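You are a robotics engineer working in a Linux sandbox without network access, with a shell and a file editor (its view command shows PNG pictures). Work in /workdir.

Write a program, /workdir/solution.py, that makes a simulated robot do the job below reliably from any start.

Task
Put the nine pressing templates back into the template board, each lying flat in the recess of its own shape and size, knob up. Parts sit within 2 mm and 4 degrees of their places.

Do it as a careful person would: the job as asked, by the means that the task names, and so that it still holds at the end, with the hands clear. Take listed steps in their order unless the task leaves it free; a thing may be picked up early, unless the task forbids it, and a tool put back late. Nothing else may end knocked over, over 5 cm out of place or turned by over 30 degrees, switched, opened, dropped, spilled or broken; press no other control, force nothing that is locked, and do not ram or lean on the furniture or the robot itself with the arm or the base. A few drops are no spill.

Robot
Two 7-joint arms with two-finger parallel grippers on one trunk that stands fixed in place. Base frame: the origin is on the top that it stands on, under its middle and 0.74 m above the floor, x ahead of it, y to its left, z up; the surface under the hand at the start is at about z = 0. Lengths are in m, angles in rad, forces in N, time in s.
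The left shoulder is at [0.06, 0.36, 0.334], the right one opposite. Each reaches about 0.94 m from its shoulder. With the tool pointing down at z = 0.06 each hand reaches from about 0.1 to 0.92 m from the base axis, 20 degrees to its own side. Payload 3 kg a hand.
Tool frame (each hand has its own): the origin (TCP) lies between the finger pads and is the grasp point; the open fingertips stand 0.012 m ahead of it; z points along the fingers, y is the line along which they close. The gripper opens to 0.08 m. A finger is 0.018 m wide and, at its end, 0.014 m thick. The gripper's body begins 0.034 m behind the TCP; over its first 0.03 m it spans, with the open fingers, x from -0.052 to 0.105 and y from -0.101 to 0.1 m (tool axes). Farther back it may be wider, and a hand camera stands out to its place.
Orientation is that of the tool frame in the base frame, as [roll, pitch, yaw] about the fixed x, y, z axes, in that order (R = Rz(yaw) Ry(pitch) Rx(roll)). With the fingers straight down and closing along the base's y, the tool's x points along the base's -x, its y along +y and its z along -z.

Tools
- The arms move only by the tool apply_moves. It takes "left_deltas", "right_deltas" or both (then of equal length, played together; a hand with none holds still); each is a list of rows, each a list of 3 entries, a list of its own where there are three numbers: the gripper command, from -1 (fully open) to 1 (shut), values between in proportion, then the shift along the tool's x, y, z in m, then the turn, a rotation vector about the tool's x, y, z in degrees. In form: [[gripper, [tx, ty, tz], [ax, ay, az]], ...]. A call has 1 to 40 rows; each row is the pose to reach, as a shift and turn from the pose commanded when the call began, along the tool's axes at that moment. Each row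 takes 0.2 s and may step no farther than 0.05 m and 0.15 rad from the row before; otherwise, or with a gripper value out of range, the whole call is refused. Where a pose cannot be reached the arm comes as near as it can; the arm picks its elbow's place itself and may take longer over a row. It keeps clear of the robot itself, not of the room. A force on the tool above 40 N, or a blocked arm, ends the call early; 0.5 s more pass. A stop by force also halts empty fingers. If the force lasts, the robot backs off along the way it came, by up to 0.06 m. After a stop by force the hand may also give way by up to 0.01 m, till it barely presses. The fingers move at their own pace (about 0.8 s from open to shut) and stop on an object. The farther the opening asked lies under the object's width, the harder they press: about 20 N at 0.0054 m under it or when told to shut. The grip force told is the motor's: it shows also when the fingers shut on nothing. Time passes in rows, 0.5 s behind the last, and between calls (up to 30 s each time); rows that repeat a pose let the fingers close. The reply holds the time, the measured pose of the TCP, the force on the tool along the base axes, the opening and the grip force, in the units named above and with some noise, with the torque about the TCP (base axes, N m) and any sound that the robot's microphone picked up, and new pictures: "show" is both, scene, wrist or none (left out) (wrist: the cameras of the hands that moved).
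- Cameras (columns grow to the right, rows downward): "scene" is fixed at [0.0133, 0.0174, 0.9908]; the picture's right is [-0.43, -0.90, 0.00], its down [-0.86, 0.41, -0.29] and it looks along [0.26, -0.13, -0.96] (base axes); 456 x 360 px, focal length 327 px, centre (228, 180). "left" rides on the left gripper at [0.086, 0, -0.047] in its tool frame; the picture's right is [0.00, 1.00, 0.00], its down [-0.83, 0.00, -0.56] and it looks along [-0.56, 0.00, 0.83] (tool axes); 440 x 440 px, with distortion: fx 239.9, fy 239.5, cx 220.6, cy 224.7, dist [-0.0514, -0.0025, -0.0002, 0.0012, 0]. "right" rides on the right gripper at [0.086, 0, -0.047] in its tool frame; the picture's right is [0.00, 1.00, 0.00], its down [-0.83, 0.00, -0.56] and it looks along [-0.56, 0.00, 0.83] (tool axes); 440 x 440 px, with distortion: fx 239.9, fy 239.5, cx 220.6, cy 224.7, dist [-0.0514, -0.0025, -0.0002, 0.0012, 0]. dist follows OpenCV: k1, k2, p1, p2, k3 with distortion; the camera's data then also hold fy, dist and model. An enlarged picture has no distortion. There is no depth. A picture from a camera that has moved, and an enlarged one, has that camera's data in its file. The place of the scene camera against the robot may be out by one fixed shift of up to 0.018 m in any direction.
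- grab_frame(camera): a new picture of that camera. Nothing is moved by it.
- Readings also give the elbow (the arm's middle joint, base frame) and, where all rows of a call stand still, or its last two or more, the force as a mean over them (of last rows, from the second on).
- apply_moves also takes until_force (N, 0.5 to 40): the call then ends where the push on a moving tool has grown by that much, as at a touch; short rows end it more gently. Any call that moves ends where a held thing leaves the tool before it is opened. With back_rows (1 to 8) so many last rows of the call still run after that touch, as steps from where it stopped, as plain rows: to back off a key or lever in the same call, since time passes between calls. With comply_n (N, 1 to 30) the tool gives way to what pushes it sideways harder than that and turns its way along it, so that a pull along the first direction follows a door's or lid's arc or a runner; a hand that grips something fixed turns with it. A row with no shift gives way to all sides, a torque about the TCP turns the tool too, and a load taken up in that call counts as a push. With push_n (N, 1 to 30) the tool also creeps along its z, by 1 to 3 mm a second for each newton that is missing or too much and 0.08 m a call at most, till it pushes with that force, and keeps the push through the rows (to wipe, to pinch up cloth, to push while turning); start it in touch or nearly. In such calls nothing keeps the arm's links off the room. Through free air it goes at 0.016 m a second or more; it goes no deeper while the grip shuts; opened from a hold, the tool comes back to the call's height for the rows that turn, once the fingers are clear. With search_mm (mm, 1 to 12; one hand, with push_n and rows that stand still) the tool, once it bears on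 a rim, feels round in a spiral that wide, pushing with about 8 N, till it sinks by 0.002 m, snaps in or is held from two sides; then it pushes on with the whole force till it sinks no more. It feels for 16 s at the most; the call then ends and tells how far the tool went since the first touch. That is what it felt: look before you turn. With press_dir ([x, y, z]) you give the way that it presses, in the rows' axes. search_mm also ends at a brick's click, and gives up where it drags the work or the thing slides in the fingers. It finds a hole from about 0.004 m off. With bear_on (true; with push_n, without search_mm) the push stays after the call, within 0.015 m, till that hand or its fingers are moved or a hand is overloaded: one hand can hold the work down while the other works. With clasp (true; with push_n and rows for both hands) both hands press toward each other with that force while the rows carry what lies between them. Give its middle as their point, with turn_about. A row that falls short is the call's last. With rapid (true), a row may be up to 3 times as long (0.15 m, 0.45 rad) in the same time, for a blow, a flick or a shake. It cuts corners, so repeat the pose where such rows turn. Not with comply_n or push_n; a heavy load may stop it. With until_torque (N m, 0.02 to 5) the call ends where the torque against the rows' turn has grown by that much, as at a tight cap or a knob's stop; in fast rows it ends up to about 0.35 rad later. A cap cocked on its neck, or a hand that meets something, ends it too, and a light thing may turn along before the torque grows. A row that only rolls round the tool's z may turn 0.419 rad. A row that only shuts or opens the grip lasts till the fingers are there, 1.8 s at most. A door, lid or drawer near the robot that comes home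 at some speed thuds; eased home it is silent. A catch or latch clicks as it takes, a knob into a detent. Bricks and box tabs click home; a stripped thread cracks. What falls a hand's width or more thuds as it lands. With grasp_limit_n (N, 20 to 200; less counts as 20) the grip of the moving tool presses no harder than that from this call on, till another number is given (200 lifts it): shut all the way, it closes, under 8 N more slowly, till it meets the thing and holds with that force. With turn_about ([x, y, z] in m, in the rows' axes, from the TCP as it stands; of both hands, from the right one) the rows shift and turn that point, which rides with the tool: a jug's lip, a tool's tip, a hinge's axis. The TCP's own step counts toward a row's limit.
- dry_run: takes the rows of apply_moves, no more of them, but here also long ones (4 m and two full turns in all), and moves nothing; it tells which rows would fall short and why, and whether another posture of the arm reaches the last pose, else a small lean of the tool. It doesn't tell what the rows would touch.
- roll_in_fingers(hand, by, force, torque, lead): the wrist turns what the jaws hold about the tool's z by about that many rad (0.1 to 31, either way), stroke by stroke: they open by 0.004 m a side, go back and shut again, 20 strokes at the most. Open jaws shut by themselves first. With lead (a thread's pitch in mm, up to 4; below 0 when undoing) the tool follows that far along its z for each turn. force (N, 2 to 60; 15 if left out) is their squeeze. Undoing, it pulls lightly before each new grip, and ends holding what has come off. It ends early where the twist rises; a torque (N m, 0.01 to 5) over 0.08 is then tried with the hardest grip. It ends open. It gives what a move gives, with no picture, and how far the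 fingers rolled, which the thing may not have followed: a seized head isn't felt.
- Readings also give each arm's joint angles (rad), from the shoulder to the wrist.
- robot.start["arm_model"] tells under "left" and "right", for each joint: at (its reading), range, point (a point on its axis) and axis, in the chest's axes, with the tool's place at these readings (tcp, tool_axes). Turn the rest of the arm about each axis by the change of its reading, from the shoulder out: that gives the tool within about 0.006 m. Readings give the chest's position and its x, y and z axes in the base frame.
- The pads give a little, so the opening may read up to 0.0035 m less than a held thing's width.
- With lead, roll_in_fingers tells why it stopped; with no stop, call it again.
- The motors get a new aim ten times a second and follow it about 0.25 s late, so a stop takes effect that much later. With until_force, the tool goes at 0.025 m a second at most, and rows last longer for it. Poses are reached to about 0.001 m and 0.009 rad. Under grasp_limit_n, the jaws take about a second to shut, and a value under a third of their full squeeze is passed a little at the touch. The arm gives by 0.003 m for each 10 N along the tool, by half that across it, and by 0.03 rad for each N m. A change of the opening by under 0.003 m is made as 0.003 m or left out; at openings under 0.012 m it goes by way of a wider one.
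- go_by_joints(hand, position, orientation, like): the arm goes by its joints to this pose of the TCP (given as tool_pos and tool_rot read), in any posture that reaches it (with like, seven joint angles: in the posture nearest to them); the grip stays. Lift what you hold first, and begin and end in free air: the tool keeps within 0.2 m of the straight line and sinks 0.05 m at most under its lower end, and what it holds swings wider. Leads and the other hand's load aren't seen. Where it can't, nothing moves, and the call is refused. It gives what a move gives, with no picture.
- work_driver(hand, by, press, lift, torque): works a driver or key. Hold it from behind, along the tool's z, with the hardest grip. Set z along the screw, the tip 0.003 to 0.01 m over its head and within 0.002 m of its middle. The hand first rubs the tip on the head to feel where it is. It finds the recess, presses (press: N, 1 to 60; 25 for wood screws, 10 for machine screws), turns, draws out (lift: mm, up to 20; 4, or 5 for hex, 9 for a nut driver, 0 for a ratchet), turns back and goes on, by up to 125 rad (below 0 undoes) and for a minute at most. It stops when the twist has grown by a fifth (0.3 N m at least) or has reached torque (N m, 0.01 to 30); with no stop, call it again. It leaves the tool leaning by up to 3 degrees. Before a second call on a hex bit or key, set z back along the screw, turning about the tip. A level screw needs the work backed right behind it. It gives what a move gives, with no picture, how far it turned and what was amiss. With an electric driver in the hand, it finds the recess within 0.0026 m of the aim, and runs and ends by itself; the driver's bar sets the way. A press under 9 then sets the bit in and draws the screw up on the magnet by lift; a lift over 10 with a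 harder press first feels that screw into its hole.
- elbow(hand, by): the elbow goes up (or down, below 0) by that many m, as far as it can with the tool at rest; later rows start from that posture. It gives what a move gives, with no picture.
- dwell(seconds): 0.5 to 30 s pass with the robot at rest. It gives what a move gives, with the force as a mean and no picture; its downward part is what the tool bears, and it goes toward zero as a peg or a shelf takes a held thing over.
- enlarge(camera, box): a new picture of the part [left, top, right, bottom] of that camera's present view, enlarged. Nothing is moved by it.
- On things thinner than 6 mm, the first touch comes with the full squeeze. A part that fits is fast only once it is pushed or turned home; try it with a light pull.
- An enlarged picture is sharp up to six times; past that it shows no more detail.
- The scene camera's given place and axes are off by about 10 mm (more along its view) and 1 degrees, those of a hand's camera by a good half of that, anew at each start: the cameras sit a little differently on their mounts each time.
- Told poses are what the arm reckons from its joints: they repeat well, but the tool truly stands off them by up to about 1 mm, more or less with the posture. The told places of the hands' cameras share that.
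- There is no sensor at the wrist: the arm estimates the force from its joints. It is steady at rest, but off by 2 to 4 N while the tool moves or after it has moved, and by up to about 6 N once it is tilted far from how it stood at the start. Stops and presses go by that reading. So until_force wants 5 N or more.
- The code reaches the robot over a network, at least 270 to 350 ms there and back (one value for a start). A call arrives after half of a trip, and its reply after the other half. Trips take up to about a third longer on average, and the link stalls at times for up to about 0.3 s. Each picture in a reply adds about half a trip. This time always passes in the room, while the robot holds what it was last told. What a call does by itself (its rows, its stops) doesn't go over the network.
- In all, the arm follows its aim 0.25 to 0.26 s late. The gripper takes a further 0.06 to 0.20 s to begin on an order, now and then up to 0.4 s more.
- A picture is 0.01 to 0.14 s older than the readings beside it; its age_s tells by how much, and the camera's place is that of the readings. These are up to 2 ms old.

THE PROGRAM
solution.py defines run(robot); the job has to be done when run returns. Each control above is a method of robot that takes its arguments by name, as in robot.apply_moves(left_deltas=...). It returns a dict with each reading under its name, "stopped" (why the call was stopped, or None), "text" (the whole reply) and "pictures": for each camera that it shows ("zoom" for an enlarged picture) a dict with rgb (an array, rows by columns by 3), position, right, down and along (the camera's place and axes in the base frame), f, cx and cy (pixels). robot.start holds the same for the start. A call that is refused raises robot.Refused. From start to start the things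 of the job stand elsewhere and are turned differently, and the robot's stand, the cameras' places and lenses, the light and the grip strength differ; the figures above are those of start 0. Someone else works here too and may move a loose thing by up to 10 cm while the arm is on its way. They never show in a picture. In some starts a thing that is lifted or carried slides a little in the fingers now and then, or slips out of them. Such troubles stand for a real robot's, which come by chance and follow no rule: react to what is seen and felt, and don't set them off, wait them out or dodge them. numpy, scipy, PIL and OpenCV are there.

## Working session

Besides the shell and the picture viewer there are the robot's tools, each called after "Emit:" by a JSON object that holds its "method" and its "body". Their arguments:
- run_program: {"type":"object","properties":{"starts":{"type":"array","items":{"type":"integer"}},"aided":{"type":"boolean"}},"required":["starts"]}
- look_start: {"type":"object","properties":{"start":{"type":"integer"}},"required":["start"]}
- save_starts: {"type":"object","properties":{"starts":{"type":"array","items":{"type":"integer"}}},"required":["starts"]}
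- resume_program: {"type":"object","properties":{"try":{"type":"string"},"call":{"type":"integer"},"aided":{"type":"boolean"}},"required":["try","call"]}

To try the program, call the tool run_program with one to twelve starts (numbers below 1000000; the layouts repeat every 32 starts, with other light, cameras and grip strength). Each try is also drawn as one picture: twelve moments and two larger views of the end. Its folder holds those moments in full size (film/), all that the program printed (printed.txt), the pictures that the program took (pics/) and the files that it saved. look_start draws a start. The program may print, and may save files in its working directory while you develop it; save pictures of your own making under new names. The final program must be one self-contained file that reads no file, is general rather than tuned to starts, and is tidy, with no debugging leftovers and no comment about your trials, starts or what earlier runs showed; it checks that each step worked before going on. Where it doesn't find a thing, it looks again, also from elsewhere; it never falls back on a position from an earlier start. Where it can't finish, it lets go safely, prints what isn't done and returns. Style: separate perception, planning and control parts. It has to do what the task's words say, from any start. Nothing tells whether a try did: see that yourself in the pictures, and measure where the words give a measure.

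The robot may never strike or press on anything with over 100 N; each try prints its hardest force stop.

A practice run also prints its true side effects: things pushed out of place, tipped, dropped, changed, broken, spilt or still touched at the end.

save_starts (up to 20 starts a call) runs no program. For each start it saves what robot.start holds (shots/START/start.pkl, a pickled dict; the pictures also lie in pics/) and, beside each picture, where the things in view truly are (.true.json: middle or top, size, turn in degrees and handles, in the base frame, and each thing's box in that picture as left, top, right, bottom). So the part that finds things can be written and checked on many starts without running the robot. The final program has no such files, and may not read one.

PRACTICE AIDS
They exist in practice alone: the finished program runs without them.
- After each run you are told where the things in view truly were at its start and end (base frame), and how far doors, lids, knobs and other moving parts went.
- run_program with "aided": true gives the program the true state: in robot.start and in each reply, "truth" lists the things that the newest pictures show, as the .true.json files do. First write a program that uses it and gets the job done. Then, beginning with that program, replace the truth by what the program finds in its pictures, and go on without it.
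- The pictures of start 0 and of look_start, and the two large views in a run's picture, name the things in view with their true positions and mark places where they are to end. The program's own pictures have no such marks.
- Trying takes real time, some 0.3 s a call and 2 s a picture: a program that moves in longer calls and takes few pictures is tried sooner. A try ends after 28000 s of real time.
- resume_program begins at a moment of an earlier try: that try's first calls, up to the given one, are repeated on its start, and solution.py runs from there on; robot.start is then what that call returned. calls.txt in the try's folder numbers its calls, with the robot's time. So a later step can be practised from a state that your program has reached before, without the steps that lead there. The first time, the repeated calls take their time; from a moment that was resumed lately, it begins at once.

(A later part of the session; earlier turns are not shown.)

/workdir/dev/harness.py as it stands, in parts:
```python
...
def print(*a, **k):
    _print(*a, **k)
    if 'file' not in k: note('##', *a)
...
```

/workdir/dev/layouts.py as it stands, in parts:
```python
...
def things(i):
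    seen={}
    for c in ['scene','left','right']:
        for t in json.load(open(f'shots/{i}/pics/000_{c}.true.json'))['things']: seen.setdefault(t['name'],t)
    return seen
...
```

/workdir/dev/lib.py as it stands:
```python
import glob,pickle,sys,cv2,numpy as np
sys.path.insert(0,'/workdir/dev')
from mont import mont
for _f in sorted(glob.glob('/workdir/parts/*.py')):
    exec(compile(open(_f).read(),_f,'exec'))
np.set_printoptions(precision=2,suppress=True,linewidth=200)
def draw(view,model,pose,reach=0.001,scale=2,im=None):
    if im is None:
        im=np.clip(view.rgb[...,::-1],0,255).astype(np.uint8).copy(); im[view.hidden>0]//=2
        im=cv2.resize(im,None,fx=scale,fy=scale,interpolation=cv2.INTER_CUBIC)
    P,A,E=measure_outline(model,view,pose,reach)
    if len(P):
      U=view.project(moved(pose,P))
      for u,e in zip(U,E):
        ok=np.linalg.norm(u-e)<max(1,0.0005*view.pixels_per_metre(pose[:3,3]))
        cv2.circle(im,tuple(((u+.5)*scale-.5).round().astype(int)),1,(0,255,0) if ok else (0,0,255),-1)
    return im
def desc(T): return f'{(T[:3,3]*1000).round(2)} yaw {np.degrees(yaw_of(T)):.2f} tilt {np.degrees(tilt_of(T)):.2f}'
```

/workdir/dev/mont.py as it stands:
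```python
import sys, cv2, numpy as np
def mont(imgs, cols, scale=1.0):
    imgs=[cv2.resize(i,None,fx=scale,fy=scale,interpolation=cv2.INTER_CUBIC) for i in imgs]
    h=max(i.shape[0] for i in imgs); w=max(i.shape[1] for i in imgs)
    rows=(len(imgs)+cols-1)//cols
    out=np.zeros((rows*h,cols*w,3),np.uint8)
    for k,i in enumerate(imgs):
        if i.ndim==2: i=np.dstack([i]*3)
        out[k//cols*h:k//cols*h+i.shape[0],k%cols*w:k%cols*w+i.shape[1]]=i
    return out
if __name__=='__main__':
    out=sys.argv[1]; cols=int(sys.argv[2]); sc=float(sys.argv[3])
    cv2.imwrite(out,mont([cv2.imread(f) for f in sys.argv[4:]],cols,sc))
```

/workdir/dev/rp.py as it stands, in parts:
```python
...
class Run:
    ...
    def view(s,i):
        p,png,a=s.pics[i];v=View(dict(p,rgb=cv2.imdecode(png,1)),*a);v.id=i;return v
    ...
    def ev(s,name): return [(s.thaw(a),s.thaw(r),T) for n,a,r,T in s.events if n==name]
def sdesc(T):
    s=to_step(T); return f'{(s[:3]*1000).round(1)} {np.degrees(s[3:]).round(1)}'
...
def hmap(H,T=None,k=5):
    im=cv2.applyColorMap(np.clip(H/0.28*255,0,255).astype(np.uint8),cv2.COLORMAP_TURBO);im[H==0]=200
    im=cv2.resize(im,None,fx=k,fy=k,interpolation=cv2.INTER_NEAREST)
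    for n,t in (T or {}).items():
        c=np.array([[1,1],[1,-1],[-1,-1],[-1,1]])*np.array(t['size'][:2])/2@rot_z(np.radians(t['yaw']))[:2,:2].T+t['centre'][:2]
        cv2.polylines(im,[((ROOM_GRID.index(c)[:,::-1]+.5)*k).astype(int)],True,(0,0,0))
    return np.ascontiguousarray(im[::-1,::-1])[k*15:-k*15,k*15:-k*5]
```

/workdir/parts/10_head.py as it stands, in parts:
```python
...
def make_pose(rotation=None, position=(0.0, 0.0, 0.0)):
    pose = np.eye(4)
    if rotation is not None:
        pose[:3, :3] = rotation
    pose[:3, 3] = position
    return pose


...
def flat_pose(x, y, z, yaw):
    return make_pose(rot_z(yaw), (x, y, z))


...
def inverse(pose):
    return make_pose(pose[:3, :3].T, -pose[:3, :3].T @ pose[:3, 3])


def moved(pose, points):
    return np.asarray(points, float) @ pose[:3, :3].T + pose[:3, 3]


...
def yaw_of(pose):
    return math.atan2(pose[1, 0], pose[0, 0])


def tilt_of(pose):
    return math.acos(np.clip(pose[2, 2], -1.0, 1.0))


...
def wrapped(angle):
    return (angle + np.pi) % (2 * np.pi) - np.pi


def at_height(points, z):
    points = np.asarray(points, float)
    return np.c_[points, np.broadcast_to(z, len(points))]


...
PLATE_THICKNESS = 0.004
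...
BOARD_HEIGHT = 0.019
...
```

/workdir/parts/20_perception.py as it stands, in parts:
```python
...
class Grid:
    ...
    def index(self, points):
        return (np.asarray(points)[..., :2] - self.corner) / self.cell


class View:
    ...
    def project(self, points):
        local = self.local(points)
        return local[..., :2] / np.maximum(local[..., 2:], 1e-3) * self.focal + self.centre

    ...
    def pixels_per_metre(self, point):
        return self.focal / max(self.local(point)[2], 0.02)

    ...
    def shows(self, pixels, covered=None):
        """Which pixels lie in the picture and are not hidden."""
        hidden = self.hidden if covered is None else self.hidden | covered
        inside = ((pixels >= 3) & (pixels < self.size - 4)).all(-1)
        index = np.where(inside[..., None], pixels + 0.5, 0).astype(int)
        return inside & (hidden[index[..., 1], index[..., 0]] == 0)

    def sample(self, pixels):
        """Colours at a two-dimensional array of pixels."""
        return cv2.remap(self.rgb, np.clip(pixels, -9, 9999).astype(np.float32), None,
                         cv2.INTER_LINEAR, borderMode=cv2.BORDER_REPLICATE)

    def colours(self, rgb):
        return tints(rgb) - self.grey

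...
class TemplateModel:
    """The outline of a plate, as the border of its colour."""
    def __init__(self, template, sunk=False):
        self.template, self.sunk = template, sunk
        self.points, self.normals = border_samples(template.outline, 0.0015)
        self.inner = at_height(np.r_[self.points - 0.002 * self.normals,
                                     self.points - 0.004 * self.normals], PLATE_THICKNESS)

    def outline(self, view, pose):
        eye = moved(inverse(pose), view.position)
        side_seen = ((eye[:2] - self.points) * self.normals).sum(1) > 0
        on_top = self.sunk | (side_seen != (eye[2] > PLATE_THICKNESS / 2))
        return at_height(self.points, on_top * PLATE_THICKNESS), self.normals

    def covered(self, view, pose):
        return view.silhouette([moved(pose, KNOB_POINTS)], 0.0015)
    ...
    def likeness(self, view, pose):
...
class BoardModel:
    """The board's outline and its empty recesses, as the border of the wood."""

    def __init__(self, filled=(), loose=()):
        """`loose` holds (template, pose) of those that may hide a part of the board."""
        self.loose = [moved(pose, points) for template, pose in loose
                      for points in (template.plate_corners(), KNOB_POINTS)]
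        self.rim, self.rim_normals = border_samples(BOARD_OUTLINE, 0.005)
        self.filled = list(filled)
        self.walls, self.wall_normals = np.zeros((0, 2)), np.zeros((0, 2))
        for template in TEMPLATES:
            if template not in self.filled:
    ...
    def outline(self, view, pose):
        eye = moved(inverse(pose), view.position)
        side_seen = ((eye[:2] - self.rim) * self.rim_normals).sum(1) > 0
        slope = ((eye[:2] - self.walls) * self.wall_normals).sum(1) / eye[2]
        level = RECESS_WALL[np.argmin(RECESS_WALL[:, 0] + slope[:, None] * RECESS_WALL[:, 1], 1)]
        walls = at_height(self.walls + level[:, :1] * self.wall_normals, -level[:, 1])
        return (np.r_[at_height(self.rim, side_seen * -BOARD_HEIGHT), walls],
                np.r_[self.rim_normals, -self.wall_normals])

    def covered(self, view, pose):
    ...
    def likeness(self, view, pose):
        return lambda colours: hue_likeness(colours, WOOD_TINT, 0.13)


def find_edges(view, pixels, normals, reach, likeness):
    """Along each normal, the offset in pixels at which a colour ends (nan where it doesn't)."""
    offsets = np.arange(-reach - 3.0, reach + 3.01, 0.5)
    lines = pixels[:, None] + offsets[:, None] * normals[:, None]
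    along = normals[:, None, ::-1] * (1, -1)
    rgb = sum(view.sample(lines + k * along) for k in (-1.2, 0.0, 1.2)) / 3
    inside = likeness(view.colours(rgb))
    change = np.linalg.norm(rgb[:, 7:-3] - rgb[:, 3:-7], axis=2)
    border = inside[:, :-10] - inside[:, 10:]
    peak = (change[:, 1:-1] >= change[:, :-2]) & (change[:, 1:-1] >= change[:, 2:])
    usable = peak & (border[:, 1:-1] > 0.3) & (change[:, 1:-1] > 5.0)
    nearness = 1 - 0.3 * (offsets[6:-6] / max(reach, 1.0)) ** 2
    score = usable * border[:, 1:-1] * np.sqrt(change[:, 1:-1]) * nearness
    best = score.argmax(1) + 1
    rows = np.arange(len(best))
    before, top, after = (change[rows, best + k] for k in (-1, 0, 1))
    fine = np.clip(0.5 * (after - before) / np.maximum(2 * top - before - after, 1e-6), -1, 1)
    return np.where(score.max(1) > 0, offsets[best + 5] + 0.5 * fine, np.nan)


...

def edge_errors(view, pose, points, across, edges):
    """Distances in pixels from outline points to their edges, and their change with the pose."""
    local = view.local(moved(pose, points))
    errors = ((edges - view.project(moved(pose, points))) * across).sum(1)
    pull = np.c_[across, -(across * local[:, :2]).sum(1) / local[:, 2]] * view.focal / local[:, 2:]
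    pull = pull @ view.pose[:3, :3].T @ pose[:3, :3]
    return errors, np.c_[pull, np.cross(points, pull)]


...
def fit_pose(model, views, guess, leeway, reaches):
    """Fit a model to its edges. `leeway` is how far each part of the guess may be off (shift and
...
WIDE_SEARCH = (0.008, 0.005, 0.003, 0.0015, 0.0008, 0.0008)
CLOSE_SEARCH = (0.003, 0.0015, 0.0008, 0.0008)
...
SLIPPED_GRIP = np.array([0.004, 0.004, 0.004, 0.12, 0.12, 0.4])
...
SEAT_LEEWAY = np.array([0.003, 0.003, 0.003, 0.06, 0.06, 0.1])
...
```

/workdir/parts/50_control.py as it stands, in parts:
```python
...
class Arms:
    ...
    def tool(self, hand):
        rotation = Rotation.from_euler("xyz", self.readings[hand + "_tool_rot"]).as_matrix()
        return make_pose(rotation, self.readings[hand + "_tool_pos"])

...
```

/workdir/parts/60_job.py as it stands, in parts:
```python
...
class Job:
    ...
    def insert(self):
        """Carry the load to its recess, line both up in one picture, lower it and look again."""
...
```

View /workdir/view/a.png

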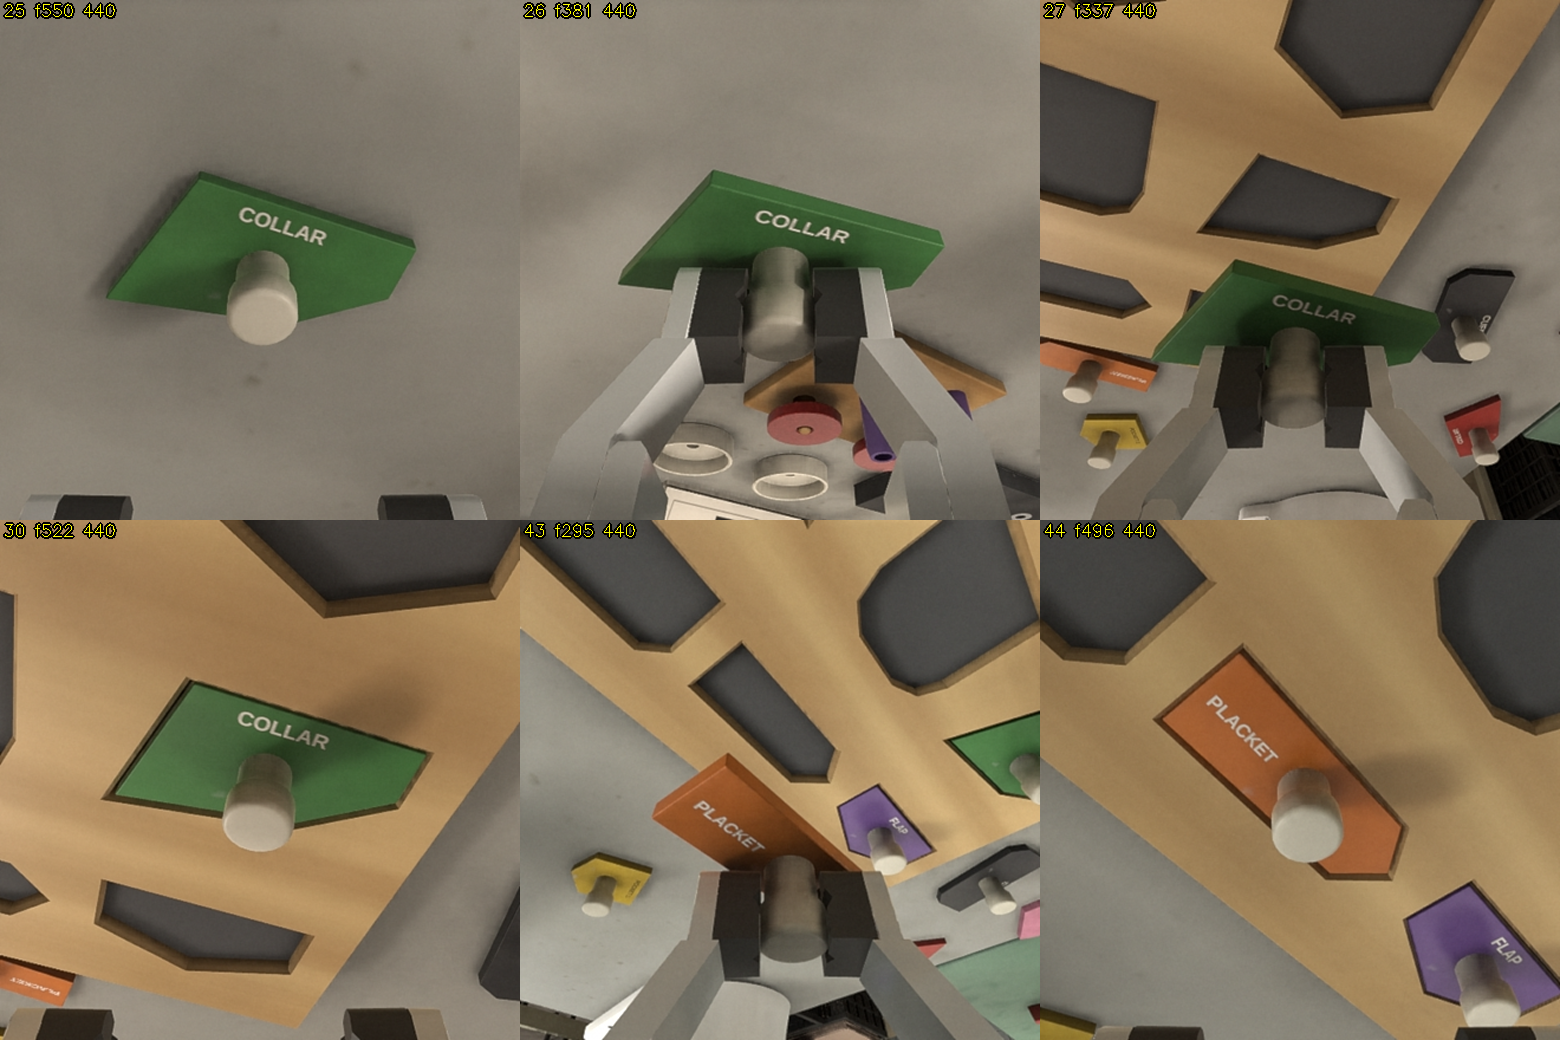

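```bash
cd /workdir && sed -n 152,200p runs/012_start0/notes.txt | grep -v "plan \|sight_board" | cut -c1-170; cd dev; cat > /tmp/q.py <<'E'
import sys; sys.path.insert(0,'/workdir/dev')
from rp import *
r=Run(12)
a,f,T=r.ev('fit_grip')[3]
print(T['green collar template'])
E
python3 /tmp/q.py
```

```text
[640s c366 p67] lower height 0.4 off [-0.1  0.2  0.3] [0.2 0.2 0.1] F[-0.4, 0.2, 4.2] q[ 0.26  0.43  0.24  2.38 -0.08  0.42  1.1 ] (8.4s)
[645s c370 p68] is_seated medium pocket False sup 0.83 n97 [-4.1 -3.   5.1] [-1.3  6.8  0.5] TRUE [ 472. -113.   30.] y-89.0 t7 (0.0s)
[645s c370 p68] refit_template medium pocket sup 0.97 n113 [ 471.5 -113.7   17.9] y-87.8 t8.3 TRUE [ 472. -113.   30.] y-89.0 t7 (0.0s)
[649s c373 p69] is_seated medium pocket False sup 0.83 n90 [-4.  -2.3  4.5] [-2.5  5.8  0.1] TRUE [ 472. -113.   30.] y-89.0 t7 (0.0s)
[649s c373 p69] refit_template medium pocket sup 0.77 n90 [ 473.7 -112.7   16.5] y-88.7 t0.0 TRUE [ 472. -113.   30.] y-89.0 t7 (0.0s)
[662s c382 p70] fit_grip medium pocket sup 0.70 n43 change [-0.   2.6  0.2] [-0.   0.  -0.5] w0.0149 (0.1s)
[665s c385 p71] fit_grip medium pocket sup 0.75 n45 change [0.1 0.3 0. ] [0.  0.  0.1] w0.0149 (0.1s)
[674s c391 p71] stopped apply_moves stopped in row 8 (right hand): the force on the tool changed by as much as was asked; the commanded pose now lies on the row's line, a
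[674s c391 p71] lower height 0.1 off [-0.5  0.3  0.1] [-0.  -0.1  0.2] F[0.5, 0.9, 2.0] q[ 0.32  0.43  0.17  2.43 -0.24  0.3   1.04] (9.4s)
[679s c395 p72] is_seated medium pocket False sup 0.32 n35 [-0.2  0.6  2.4] [-1.1 -1.8  3.6] TRUE [ 468. -117.   30.] y-86.0 t8 (0.0s)
[679s c395 p72] refit_template medium pocket sup 0.80 n83 [ 467.3 -117.5   17.5] y-85.4 t8.2 TRUE [ 468. -117.   30.] y-86.0 t8 (0.0s)
[683s c398 p73] refit_template medium pocket sup 0.96 n102 [ 465.5 -117.    20. ] y-86.1 t8.0 TRUE [ 468. -117.   30.] y-86.0 t8 (0.0s)
[693s c405 p74] fit_grip medium pocket sup 1.00 n46 change [ 0.3  0.5 -0.3] [ 0.   0.1 -1.3] w0.0149 (0.0s)
[696s c408 p75] fit_grip medium pocket sup 0.96 n45 change [-0.   0.1 -0.1] [-0.   0.   0.2] w0.0149 (0.0s)
[705s c414 p75] lower height 0.6 off [0.2 0.3 0.6] [ 0.1 -0.1 -0.1] F[0.4, -1.2, 6.2] q[ 0.38  0.42  0.13  2.43 -0.18  0.3   0.47] (11.8s)
[710s c418 p76] is_seated medium pocket True sup 0.91 n100 [0.2 0.5 0.9] [ 0.  -0.3  0. ] TRUE [ 475. -116.   26.] y-89.0 t0 (0.0s)
[710s c418 p76] ## medium pocket: in its recess
[721s c423 p77] refit_template small pocket None (0.0s)
[724s c425 p78] search small pocket [  91.1 -155.9    1.6] y-169.3 t0.3 (0.2s)
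[724s c425 p78] refit_template small pocket sup 0.99 n79 [  91.4 -155.6    2. ] y-169.3 t0.0 TRUE [  91. -156.   12.] y-169.0 t0 (0.0s)
[724s c425 p78] ## small pocket: it doesn't lie where it was seen before
[729s c428 p79] refit_template small pocket sup 0.96 n87 [  89.9 -157.6   -1. ] y-168.8 t3.6 TRUE [  91. -156.   12.] y-169.0 t0 (0.0s)
[743s c438 p80] fit_grip small pocket sup 0.93 n43 change [0.9 0.8 0.1] [-0.1  0.  -0.1] w0.0149 (0.0s)
[747s c441 p81] fit_grip small pocket sup 0.91 n43 change [ 0.  -0.4 -0.1] [-0. -0.  0.] w0.0149 (0.1s)
[756s c447 p81] lower height 0.3 off [1.3 2.4 0.3] [ 0.2 -0.  -0.2] F[2.8, -1.0, 3.5] q[ 0.53  0.58  0.2   2.12 -0.25  0.45  0.41] (8.1s)
[761s c451 p82] is_seated small pocket False sup 0.98 n86 [-0.5 -2.4  3.3] [3.2 1.6 0.4] TRUE [473. -29.  26.] y-90.0 t0 (0.0s)
[761s c451 p82] refit_template small pocket sup 0.95 n76 [471.9 -27.9  17.1] y-89.9 t3.5 TRUE [473. -29.  26.] y-90.0 t0 (0.0s)
[772s c457 p83] is_seated small pocket False sup 0.94 n92 [-0.8 -2.5  4. ] [3.6 2.  1. ] TRUE [473. -29.  26.] y-90.0 t0 (0.0s)
[772s c457 p83] refit_template small pocket sup 0.81 n73 [473.1 -29.   15.8] y-89.6 t0.0 TRUE [473. -29.  26.] y-90.0 t0 (0.0s)
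[783s c464 p84] fit_grip small pocket sup 0.96 n43 change [ 0.5 -0.1  0. ] [-0. -0. -0.] w0.0149 (0.0s)
[786s c467 p85] fit_grip small pocket sup 0.96 n43 change [-0.  0. -0.] [ 0.  -0.   0.1] w0.0149 (0.0s)
[795s c473 p85] stopped apply_moves stopped in row 9 (right hand): the force on the tool changed by as much as was asked; the commanded pose now lies on the row's line, a
[795s c473 p85] lower height 0.2 off [-0.   0.5  0.2] [ 0.  -0.1 -0.3] F[1.3, 0.3, 1.8] q[ 0.5   0.51  0.16  2.26 -0.2   0.38  1.34] (8.7s)
{'name': 'green collar template', 'centre': [0.406, -0.202, 0.093], 'size': [0.068, 0.04, 0.024], 'yaw': -89.0, 'tilt': 1, 'foot_top_z': [0.081, 0.106]}
```

```bash
cd /workdir && python3 - <<'E'
p='parts/20_perception.py'
s=open(p).read()
s=s.replace('''    def outline(self, view, pose):
        eye = moved(inverse(pose), view.position)
        side_seen = ((eye[:2] - self.points) * self.normals).sum(1) > 0
        on_top = self.sunk | (side_seen != (eye[2] > PLATE_THICKNESS / 2))
        return at_height(self.points, on_top * PLATE_THICKNESS), self.normals
''','''    def outline(self, view, pose):
        """Points of the outline, their normals, and the inner edge of the side seen there."""
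        eye = moved(inverse(pose), view.position)
        side_seen = (((eye[:2] - self.points) * self.normals).sum(1) > 0) & (not self.sunk)
        return (at_height(self.points, ~side_seen * PLATE_THICKNESS), self.normals,
                at_height(self.points, PLATE_THICKNESS))
''')
s=s.replace('''        return (np.r_[at_height(self.rim, side_seen * -BOARD_HEIGHT), walls],
                np.r_[self.rim_normals, -self.wall_normals])
''','''        points = np.r_[at_height(self.rim, side_seen * -BOARD_HEIGHT), walls]
        return points, np.r_[self.rim_normals, -self.wall_normals], points
''')
a=s.index('def find_edges'); b=s.index('def edge_errors')
s=s[:a]+'''def find_edges(view, outer, inner, normals, reach, likeness, darkening):
    """Along each normal, the offset in pixels at which a colour ends (nan where it doesn't).
    A side face of any colour may lie between the `inner` pixels and the `outer` ones."""
    offsets = np.arange(-reach - 3.0, reach + 3.01, 0.5)
    along = normals[:, None, ::-1] * (1, -1)

    def profile(pixels):
        lines = pixels[:, None] + offsets[:, None] * normals[:, None]
        rgb = sum(view.sample(lines + k * along) for k in (-1.2, 0.0, 1.2)) / 3
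        return likeness(view.colours(rgb)), rgb[:, 7:-3] - rgb[:, 3:-7]

    (outside, outer_step), (inside, inner_step) = profile(outer), profile(inner)
    outer_change, inner_change = np.linalg.norm((outer_step, inner_step), axis=-1)
    change = outer_change + inner_change
    border = inside[:, :-10] - outside[:, 10:]
    if darkening:
        border = inside[:, :-10] * (outer_step.sum(-1) < 0)
    peak = (change[:, 1:-1] >= change[:, :-2]) & (change[:, 1:-1] >= change[:, 2:])
    usable = peak & (border[:, 1:-1] > 0.3) & (change[:, 1:-1] > 9.0)
    strength = np.log1p(outer_change / 3) + 0.7 * np.log1p(inner_change / 3)
    nearness = 1 - 0.3 * (offsets[6:-6] / max(reach, 1.0)) ** 2
    score = usable * (np.sqrt(np.abs(border)) * strength)[:, 1:-1] * nearness
    best = score.argmax(1) + 1
    rows = np.arange(len(best))
    before, top, after = (change[rows, best + k] for k in (-1, 0, 1))
    fine = np.clip(0.5 * (after - before) / np.maximum(2 * top - before - after, 1e-6), -1, 1)
    return np.where(score.max(1) > 0, offsets[best + 5] + 0.5 * fine, np.nan)


def measure_outline(model, view, pose, reach):
    """Visible outline points of a model, their picture normals and the edges found for them."""
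    points, normals, inner = model.outline(view, pose)
    pixels, inner = view.project(moved(pose, points)), view.project(moved(pose, inner))
    covered = model.covered(view, pose)
    shown = view.shows(pixels, covered) & view.shows(inner, covered)
    if not shown.any():
        return np.zeros((0, 3)), np.zeros((0, 2)), np.zeros((0, 2))
    points, normals, pixels = points[shown], at_height(normals[shown], 0.0), pixels[shown]
    outward = view.project(moved(pose, points + 1e-4 * normals)) - pixels
    along = view.project(moved(pose, points + 1e-4 * np.cross(normals, (0, 0, 1)))) - pixels
    across = along[:, ::-1] * (1, -1) / np.linalg.norm(along, axis=1, keepdims=True)
    across *= np.sign((across * outward).sum(1, keepdims=True))
    scale = np.median([view.pixels_per_metre(p) for p in moved(pose, points[::8])])
    offsets = find_edges(view, pixels, inner[shown], across, round(np.clip(reach * scale, 2, 60)),
                         model.likeness(view, pose), model.darkening)
    return points, across, pixels + offsets[:, None] * across


'''+s[b:]
s=s.replace('''        self.template, self.sunk = template, sunk
''','''        self.template, self.sunk = template, sunk
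        self.darkening = sunk and not template.is_black
''')
s=s.replace('''    """The board's outline and its empty recesses, as the border of the wood."""
''','''    """The board's outline and its empty recesses, as the border of the wood."""
    darkening = False
''')
open(p,'w').write(s)
E
cd dev; cat > e12.py <<'E'
from rp import *
def true_pose(t,T):
    k=T.get(t.name+' template')
    if k is None: return None,0
    c=np.r_[(t.outline.max(0)+t.outline.min(0))/2,0.012]
    return flat_pose(*k['centre'],np.radians(k['yaw']))@make_pose(None,-c),k.get('tilt',0)
def err(t,T,pose):
    k=T[t.name+' template'];c=np.r_[(t.outline.max(0)+t.outline.min(0))/2,0.012]
    return f"{((moved(pose,c)-k['centre'])*1000).round(1)} y{np.degrees(wrapped(yaw_of(pose)-np.radians(k['yaw']))):.1f} t{np.degrees(tilt_of(pose)):.1f}/{k.get('tilt')}"
if __name__=='__main__':
  r=Run(sys.argv[1])
  for (t,v,g),f,T in r.ev('fit_grip'):
    m=TemplateModel(t)
    n=fit_pose(m,[v],v.tool@g,SLIPPED_GRIP,WIDE_SEARCH)
    print(v.id,t.name[:6],'old',err(t,T,f.pose),f'| new {n.support:.2f} n{n.count}',err(t,T,n.pose),'grip',(inverse(v.tool)@n.pose)[:3,3]*1000)
E
python3 e12.py 12
```

```text
26 green  old [0.4 1.5 0.2] y0.0 t0.2/0 | new 1.00 n85 [-0.5 -0.5  1.8] y-0.1 t0.2/0 grip [ 1.45 -0.12 19.55]
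27 green  old [-6.8 -1.1 -0.7] y-0.2 t4.6/0 | new 0.96 n81 [-1.   0.2  1.4] y-0.3 t0.3/0 grip [ 0.71 -0.44 19.61]
28 green  old [-8.  -0.1 -1.2] y1.6 t3.9/0 | new 0.99 n83 [-0.8  0.6  1.3] y-0.0 t0.3/0 grip [ 1.98 -0.12 19.47]
29 green  old [-8.5 -0.2  0.1] y3.4 t3.7/1 | new 0.96 n81 [-0.5  0.3  2.3] y0.0 t1.0/1 grip [ 1.99  0.7  17.81]
32 flap old [-0.6 -0.4  2.1] y0.3 t0.4/0 | new 1.00 n75 [-0.6 -0.3  2.3] y0.6 t0.7/0 grip [ 0.38 -0.81 21.44]
35 flap old [0.4 0.1 1.6] y0.3 t0.2/0 | new 0.98 n64 [0.2 0.1 1.7] y-0.2 t0.7/0 grip [-0.97 -0.26 21.38]
36 flap old [-0.1 -0.   1.8] y0.2 t0.1/0 | new 1.00 n66 [-0.1 -0.   1.8] y0.1 t0.4/0 grip [-0.72 -0.19 21.39]
42 placke old [-0.5  1.   0.8] y-0.8 t2.2/0 | new 0.93 n54 [-0.3  1.1  0.6] y-0.7 t2.2/0 grip [ 1.48  0.36 20.07]
43 placke old [-0.9 -0.9  0.7] y-0.9 t0.1/2 | new 1.00 n56 [-0.9 -0.7  1. ] y-0.8 t0.6/2 grip [ 0.97 -0.33 19.45]
46 placke old [0.8 1.7 5.3] y0.9 t4.0/0 | new 0.97 n64 [0.9 1.7 5.4] y0.9 t4.2/0 grip [-0.01  0.54 24.66]
47 placke old [1.5 1.4 5.3] y1.1 t0.2/4 | new 0.92 n61 [1.3 1.3 5. ] y1.0 t0.3/4 grip [-0.58  0.38 25.07]
48 placke old [1.2 1.3 6.1] y-0.3 t0.0/8 | new 0.90 n55 [1.6 1.3 6.3] y1.7 t3.8/8 grip [-1.65  0.44 24.11]
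49 placke old [-0.1  0.9  3.2] y0.3 t0.3/0 | new 0.98 n59 [0.  1.  3.4] y0.5 t1.0/0 grip [-2.39  1.07 24.09]
52 placke old [-2.   0.9  0.5] y0.5 t2.2/0 | new 1.00 n77 [-1.6  0.8  1. ] y0.3 t1.4/0 grip [-3.54 -0.51 28.55]
53 placke old [-1.9  0.7  1.2] y0.6 t0.1/2 | new 1.00 n77 [-1.6  0.6  1.6] y0.5 t0.7/2 grip [-3.65 -0.74 28.76]
59 large  old [-0.6 -0.5  2.2] y0.5 t0.4/0 | new 0.97 n77 [-0.6 -0.3  2.5] y0.5 t0.6/0 grip [-0.44 -0.8  21.64]
60 large  old [0.1 0.  1.4] y0.3 t0.3/0 | new 0.95 n75 [0.  0.1 1.5] y0.1 t0.0/0 grip [-0.35  0.13 22.13]
66 medium old [ 2.1 -0.4 -0.8] y1.3 t2.9/0 | new 1.00 n65 [-0.6 -0.2  2. ] y0.7 t0.4/0 grip [ 1.48 -0.43 19.99]
67 medium old [ 2.9 -3.4 -3.3] y1.9 t3.0/3 | new 1.00 n65 [-0.6 -0.5  1.6] y0.2 t2.6/3 grip [ 1.21 -0.64 20.07]
70 medium old [ 3.3 -0.4 -1.4] y0.9 t0.1/7 | new 1.00 n63 [-0.5  0.   1.6] y0.5 t7.0/7 grip [ 1.86  1.24 18.58]
71 medium old [ 3.9 -1.3 -1.3] y1.0 t0.1/7 | new 0.97 n61 [-0.3 -0.9  1.5] y0.6 t7.0/7 grip [ 1.83  1.13 18.69]
74 medium old [ 0.2 -0.   2.2] y-0.4 t8.0/9 | new 1.00 n47 [0.5 0.1 1.5] y-0.0 t9.6/9 grip [-1.12 -0.24 22.26]
75 medium old [ 0.  -0.4  2. ] y0.2 t0.1/0 | new 1.00 n48 [ 0.2 -0.4  1.6] y0.4 t1.9/0 grip [-0.87 -0.23 22.23]
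80 small  old [-0.5 -2.4 -1.3] y0.1 t3.6/0 | new 0.95 n40 [ 0.7 -2.5 -1.2] y-0.6 t1.2/0 grip [ 1.11  0.2  22.13]
81 small  old [ 2.1 -1.3 -1.2] y0.8 t0.1/4 | new 0.93 n41 [ 1.1  0.1 -0.1] y-0.2 t4.8/4 grip [ 2.77 -0.37 21.08]
84 small  old [-0.  -0.8  1.9] y0.5 t0.0/0 | new 0.95 n37 [ 1.4 -1.2  0.6] y-0.4 t1.2/0 grip [-2.28 -0.37 22.85]
85 small  old [-0.  -0.8  1.8] y0.6 t0.1/0 | new 0.92 n36 [ 1.1 -1.1  0.9] y-0.5 t1.7/0 grip [-2.12 -0.44 22.57]
88 small  old [-0.8 -1.   1.4] y-0.3 t5.3/3 | new 0.90 n38 [-0.8 -0.8  1.4] y-0.8 t2.3/3 grip [-0.48 -1.38 22.46]
89 small  old [-0.7 -0.8  1.4] y-0.3 t0.3/3 | new 0.95 n40 [ 0.9 -1.  -0.1] y-1.1 t4.1/3 grip [-2.24 -1.37 24.11]
92 small  old [-0.6 -0.6  2.3] y-0.2 t0.1/0 | new 0.93 n38 [-0.7 -0.4  2.8] y0.1 t2.7/0 grip [ 0.21 -0.33 21.31]
93 small  old [-0.5  0.1  1.8] y-0.1 t0.2/0 | new 0.95 n40 [-0.5  0.2  2.2] y0.3 t2.5/0 grip [ 0.14 -0.22 21.6 ]
96 small  old [ 0.3 -0.4  0.7] y-0.4 t1.9/1 | new 0.97 n36 [ 0.2 -0.4  0.9] y-1.0 t1.6/1 grip [ 1.29 -1.03 20.39]
97 small  old [ 0.1 -0.8  0.9] y-0.4 t0.1/1 | new 0.97 n37 [ 0.7 -0.8  0.8] y-0.6 t2.0/1 grip [ 0.4  -1.   20.79]
100 small  old [ 0.9 -1.4  0.2] y-1.1 t0.2/1 | new 0.90 n35 [ 0.2 -1.1  1.1] y-1.1 t0.2/1 grip [ 0.49 -0.27 20.79]
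101 small  old [ 1.2 -0.8  0.1] y-1.2 t0.3/1 | new 0.95 n38 [ 2.1 -1.  -0.6] y-1.9 t0.7/1 grip [-1.23 -0.13 22.34]
104 red co old [ 0.1 -0.6  1.3] y-0.2 t0.0/0 | new 0.91 n60 [ 0.  -0.6  1.2] y0.0 t0.9/0 grip [-0.33  0.26 22.07]
105 red co old [-0.2  0.1  0.8] y-0.1 t0.1/0 | new 0.99 n66 [0.3 0.1 0.3] y0.7 t1.7/0 grip [-0.3   0.34 22.65]
```

```bash
cd /workdir/dev; cat > e13.py <<'E'
from e12 import *
r=Run(sys.argv[1])
for (t,vs,b),f,T in r.ev('is_seated'):
    if len(vs)>1 and vs[0].id>108: continue
    m=TemplateModel(t,sunk=True);seat=b@t.seat
    n=fit_pose(m,vs,seat,SEAT_LEEWAY,CLOSE_SEARCH)
    k=T[t.name+' template']
    fl=fit_pose(m,vs,seat,(0.001,0.001,0.0007,0.005,0.005,0.02),CLOSE_SEARCH[1:])
    print(vs[0].id,t.name[:6],k['centre'][2],k['tilt'],f'| free {n.support:.2f} n{n.count}',sdesc(inverse(seat)@n.pose),f'| flat {fl.support:.2f}',sdesc(inverse(seat)@fl.pose))
E
python3 e13.py 12; python3 -c "
import json
for t in json.load(open('../shots/0/pics/000_scene.true.json'))['things']:
    if 'board' in t['name']: print(t)"
```

```text
22 cuff 0.012 0 | free 0.93 n107 [ 0.7 -1.6 -1. ] [-0.8  0.2  0.2] | flat 0.89 [ 0.7 -1.4 -0.9] [-0.1 -0.1  0.5]
30 green  0.026 0 | free 0.99 n108 [0.8 0.3 0.4] [ 0.3  0.  -0. ] | flat 0.99 [0.8 0.2 0.3] [ 0.1 -0.  -0.1]
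37 flap 0.026 0 | free 1.00 n101 [-0.1 -1.4  1.2] [-0.6  0.3 -0.1] | flat 1.00 [-0.2 -1.1  0.7] [-0.   0.1 -0.2]
44 placke 0.026 0 | free 1.00 n100 [-0.2 -0.2  0. ] [ 0.9 -0.3  0.7] | flat 1.00 [-0.2 -0.3 -0. ] [ 0.1 -0.1  0.6]
50 placke 0.026 0 | free 1.00 n101 [-0.2 -0.2  0.4] [ 0.9 -0.4  0. ] | flat 1.00 [-0.2 -0.4  0.3] [ 0.1 -0.2 -0.1]
51 placke 0.026 0 | free 1.00 n102 [-0.3  0.5  1.5] [ 1.5  0.1 -0.2] | flat 0.91 [-0.3 -0.4  0.3] [ 0.1 -0.1 -0.2]
54 placke 0.026 0 | free 1.00 n103 [0.5 0.1 0.8] [ 0.8 -0.7 -0.2] | flat 1.00 [ 0.5 -0.2  0.5] [ 0.1 -0.1 -0.5]
61 large  0.026 0 | free 1.00 n134 [0.6 0.1 0.8] [-0.2 -0.4 -0. ] | flat 1.00 [0.5 0.3 0.4] [-0.  -0.1  0. ]
68 medium 0.03 7 | free 0.78 n91 [-3.6 -1.9  3.7] [-2.3  5.8  0.2] | flat 0.40 [ 0.  -0.6 -0.1] [ 0.   0.  -0.8]
69 medium 0.03 7 | free 0.75 n83 [-3.4 -1.1  2.4] [-1.3  5.9  0.2] | flat 0.38 [-1.4  0.2  0.1] [ 0.   0.  -1.1]
72 medium 0.03 8 | free 0.43 n50 [ 0.4 -3.2  0.6] [ 0.5 -3.6  3.9] | flat 0.16 [-0.1  0.   0. ] [-0.  -0.   0.3]
76 medium 0.026 0 | free 0.88 n97 [0.2 0.5 0.9] [ 0.1 -0.2 -0. ] | flat 0.87 [0.2 0.6 0.8] [ 0.1 -0.   0. ]
82 small  0.026 0 | free 0.98 n82 [-0.2 -0.5  2.3] [-1.2 -0.2 -0.7] | flat 0.97 [0.6 0.5 0.7] [ 0.1 -0.  -0.3]
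83 small  0.026 0 | free 0.98 n88 [0.7 0.6 0.4] [ 0.5  0.1 -0.2] | flat 0.98 [0.7 0.5 0.5] [ 0.1  0.  -0.3]
86 small  0.026 0 | free 0.98 n87 [0.  0.5 0.3] [ 0.5  0.1 -0.2] | flat 0.98 [-0.   0.5  0.4] [ 0.1  0.  -0.3]
87 small  0.026 0 | free 0.98 n85 [-0.   0.5  0.4] [ 0.5  0.1 -0.2] | flat 0.98 [-0.   0.4  0.4] [ 0.1  0.  -0.3]
90 small  0.026 0 | free 0.98 n87 [-0.6  0.6  0.4] [0.4 0.1 0.1] | flat 0.98 [-0.6  0.6  0.4] [ 0.1  0.  -0. ]
91 small  0.026 0 | free 0.98 n89 [-0.6  0.6  0.4] [0.5 0.1 0.1] | flat 0.98 [-0.6  0.5  0.5] [ 0.1  0.  -0. ]
94 small  0.026 0 | free 0.98 n86 [0.3 0.8 0.4] [0.5 0.1 0.1] | flat 0.98 [0.2 0.8 0.5] [ 0.1  0.  -0.1]
95 small  0.026 0 | free 0.98 n86 [0.2 0.8 0.5] [0.5 0.2 0.1] | flat 0.98 [0.2 0.8 0.5] [ 0.1  0.  -0.1]
98 small  0.026 0 | free 0.98 n84 [-0.3 -0.3  0.4] [0.3 0.1 0.5] | flat 0.98 [-0.3 -0.2  0.3] [0.1 0.  0.3]
99 small  0.026 0 | free 0.98 n94 [-0.4 -0.4  0.5] [0.3 0.1 0.5] | flat 0.98 [-0.4 -0.3  0.4] [ 0.1 -0.   0.4]
102 small  0.026 0 | free 0.98 n87 [ 0.  -0.3  0.4] [0.3 0.1 0.7] | flat 0.98 [ 0.  -0.3  0.3] [0.1 0.  0.5]
106 red co 0.026 0 | free 0.87 n94 [0.4 0.3 0.3] [ 0.2 -0.1  0.1] | flat 0.88 [0.4 0.3 0.3] [ 0.  -0.   0.1]
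107 small  0.026 0 | free 0.99 n171 [-0.2 -0.3  0.6] [-0.6 -1.4  0.2] | flat 0.98 [-0.3 -0.1  0.3] [-0.1 -0.1  0.4]
107 medium 0.026 0 | free 0.61 n142 [0.3 0.5 1.6] [ 0.4 -1.7 -0.1] | flat 0.62 [0.1 0.8 0.7] [-0.  -0.   0.1]
107 large  0.026 0 | free 1.00 n240 [0.6 0.2 0.6] [-0.6  0.9  0.2] | flat 1.00 [0.6 0.3 0.4] [-0.1  0.1  0. ]
107 red co 0.026 0 | free 0.80 n192 [0.  0.1 0.2] [-2.4 -1.2 -0.4] | flat 0.71 [ 0.1  0.2 -0.3] [-0. -0.  0.]
107 round  0.012 0 | free 0.00 n0 [0. 0. 0.] [0. 0. 0.] | flat 0.00 [0. 0. 0.] [0. 0. 0.]
107 green  0.026 0 | free 0.86 n209 [0.5 0.1 0.1] [-1.3  2.   0.2] | flat 0.74 [ 0.4  0.2 -0.2] [-0.   0.  -0.1]
107 cuff 0.012 0 | free 0.57 n149 [-0.4  0.5 -1.8] [-1.2  0.1  0.1] | flat 0.57 [ 0.1  0.7 -0.5] [-0.   0.1  0.1]
107 placke 0.026 0 | free 1.00 n217 [-0.1  0.4  0.1] [ 3.9  0.1 -0. ] | flat 0.99 [-0.2  0.1 -0.1] [ 0. -0.  0.]
107 flap 0.026 0 | free 1.00 n220 [-0.2 -0.5  0.1] [ 2.9  1.3 -0.1] | flat 0.97 [-0.3 -0.7 -0.1] [0. 0. 0.]
109 medium 0.026 0 | free 0.93 n101 [0.1 0.6 0.9] [ 0.2 -0.1 -0. ] | flat 0.92 [0.1 0.6 0.8] [ 0.1 -0.   0. ]
113 medium 0.026 0 | free 0.90 n99 [0.1 0.6 0.9] [ 0.2 -0.1 -0. ] | flat 0.89 [0.1 0.6 0.8] [ 0.1 -0.   0. ]
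114 red co 0.026 0 | free 1.00 n112 [ 0.3 -0.7  0.5] [-0.3 -0.3  0.4] | flat 0.99 [ 0.1 -0.7  0.2] [-0.  -0.   0.2]
{'name': 'template board', 'centre': [0.4, -0.115, 0.01], 'size': [0.272, 0.23, 0.019], 'yaw': -90.0, 'tilt': 0, 'foot_top_z': [0.0, 0.019], 'box': [163, 100, 267, 192]}
```

```bash
cd /workdir/dev; cat > v2.py <<'E'
from rp import *
r=Run(sys.argv[1])
ims=[cv2.imdecode(r.pics[i][1],1)[...,::-1].copy() for i in (7,4,1,10,13,16)[::1]]
T=r.ev('survey')[0][2]
H=r.ev('heights')[-1][1]
h=hmap(H,T,5)
a=mont(ims,3,0.8)
h=cv2.resize(h,None,fx=a.shape[1]/h.shape[1],fy=a.shape[1]/h.shape[1],interpolation=cv2.INTER_NEAREST)
cv2.imwrite('../view/a.png',np.r_[a,h])
for n,t in T.items():
    if 'template' not in n: print(n,t['centre'],t['size'],t['yaw'],t['foot_top_z'])
E
python3 v2.py 12
```

```text
brass punch [0.498, -0.5, 0.038] [0.02, 0.02, 0.066] -90.0 [0.005, 0.071]
black punch [0.498, -0.55, 0.038] [0.02, 0.02, 0.066] -90.0 [0.005, 0.071]
black die [0.446, -0.5, 0.024] [0.022, 0.021, 0.021] -90.0 [0.013, 0.034]
brass die [0.446, -0.55, 0.024] [0.022, 0.021, 0.021] -90.0 [0.013, 0.034]
punch block [0.472, -0.525, 0.012] [0.088, 0.092, 0.024] -90.0 [0.0, 0.024]
slug pan [0.345, -0.614, 0.007] [0.058, 0.087, 0.015] -96.0 [0.0, 0.015]
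cone stand base [0.404, 0.46, 0.024] [0.17, 0.1, 0.048] -90.0 [0.0, 0.048]
cone stand leaflet [0.636, 0.46, 0.133] [0.42, 0.193, 0.265] -90.0 [0.0, 0.265]
cone cup [0.462, 0.227, 0.007] [0.058, 0.055, 0.013] -90.0 [0.0, 0.013]
felt pad [0.353, 0.241, 0.021] [0.044, 0.042, 0.006] -90.0 [0.018, 0.024]
cone holder [0.295, 0.241, 0.031] [0.018, 0.017, 0.045] -90.0 [0.008, 0.053]
pad peg board [0.327, 0.275, 0.013] [0.12, 0.11, 0.025] -90.0 [0.0, 0.025]
eyelet jig leaflet [0.656, -0.7, 0.14] [0.42, 0.165, 0.279] -90.0 [0.0, 0.279]
```

View /workdir/view/a.png

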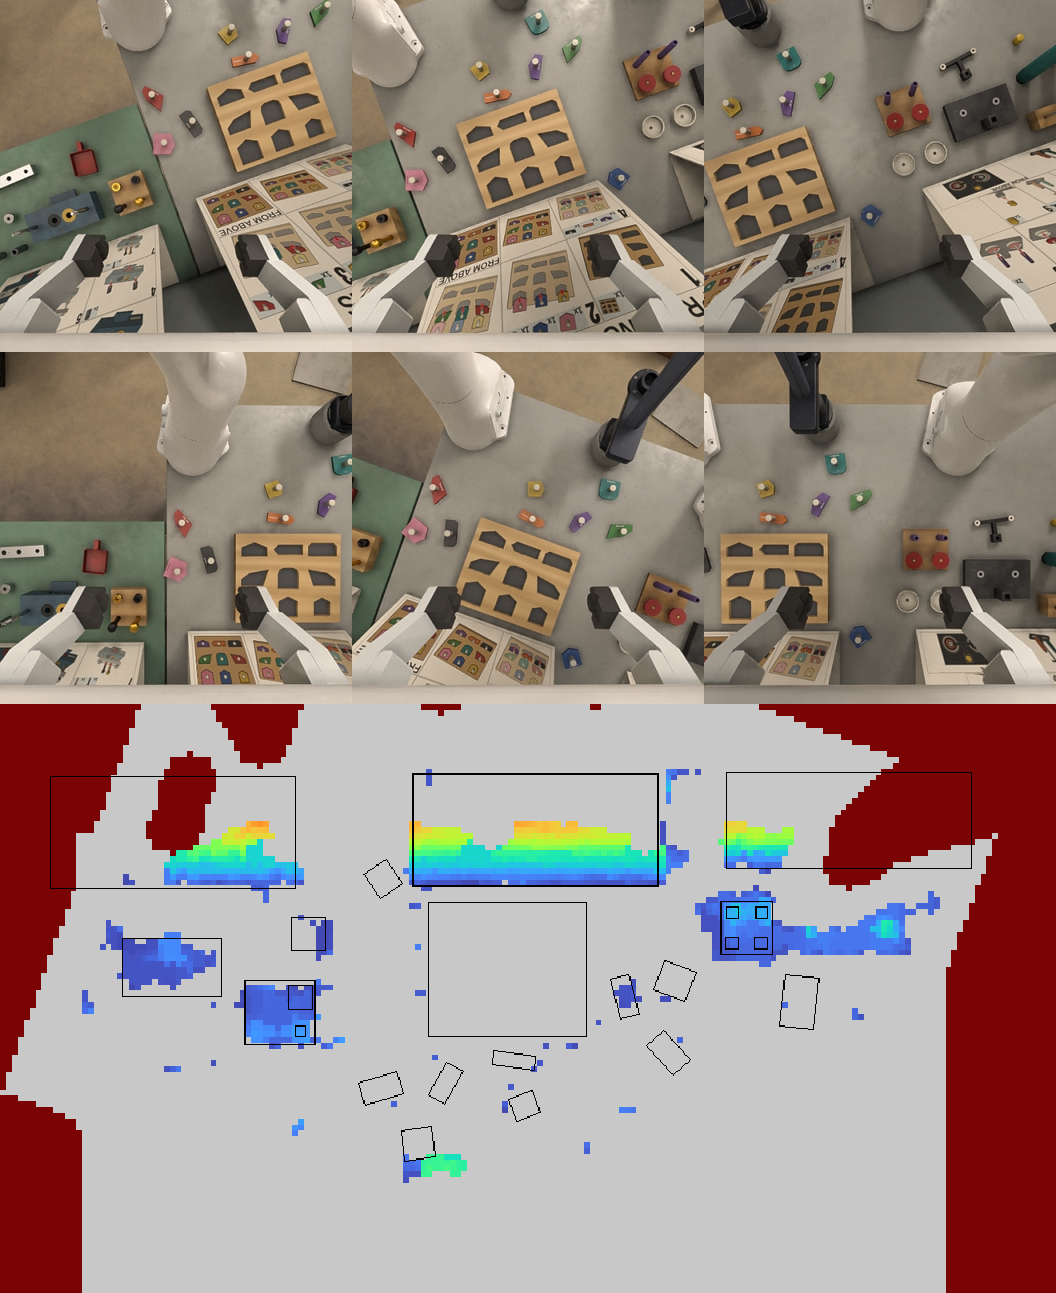

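```bash
cd /workdir; cat > /tmp/q.py <<'E'
import sys; sys.path.insert(0,'dev')
from layouts import things
import collections,numpy as np
D=collections.defaultdict(list)
for i in range(32):
    T=things(i);b=T['template board']['centre']
    for n,t in T.items():
        if not n.endswith(' template'): D[n].append((t['foot_top_z'][1],t['centre'][0]-b[0],t['centre'][1]-b[1],t['size'][0],t['size'][1]))
for n,v in D.items():
    v=np.array(v)
    if v[:,0].max()>0.03: print(n,len(v),'top',v[:,0].max(),'dx',v[:,1].min().round(2),v[:,1].max().round(2),'|dy|',np.abs(v[:,2]).min().round(2),np.abs(v[:,2]).max().round(2),'signs',(v[:,2]>0).sum(),v[0,3:])
E
python3 /tmp/q.py
```

```text
brass punch 28 top 0.071 dx 0.09 0.13 |dy| 0.34 0.43 signs 0 [0.02 0.02]
black punch 27 top 0.071 dx 0.09 0.13 |dy| 0.39 0.48 signs 0 [0.02 0.02]
black die 27 top 0.034 dx 0.04 0.08 |dy| 0.34 0.43 signs 0 [0.022 0.021]
brass die 20 top 0.034 dx 0.04 0.08 |dy| 0.39 0.46 signs 0 [0.022 0.021]
template leaflet 29 top 0.265 dx 0.23 0.26 |dy| 0.0 0.05 signs 15 [0.42  0.193]
cone stand leaflet 2 top 0.265 dx 0.23 0.27 |dy| 0.56 0.58 signs 2 [0.42  0.193]
cone stand base 1 top 0.048 dx 0.04 0.04 |dy| 0.56 0.56 signs 1 [0.17 0.1 ]
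eyelet jig leaflet 1 top 0.279 dx 0.25 0.25 |dy| 0.56 0.56 signs 0 [0.42  0.165]
cone holder 1 top 0.053 dx -0.11 -0.11 |dy| 0.37 0.37 signs 1 [0.018 0.017]
```

```bash
cd /workdir; python3 dev/mont.py view/a.png 4 0.85 shots/{0,6,8,12,13,23,26,29}/pics/000_scene.png
```

```text
(no output)
```

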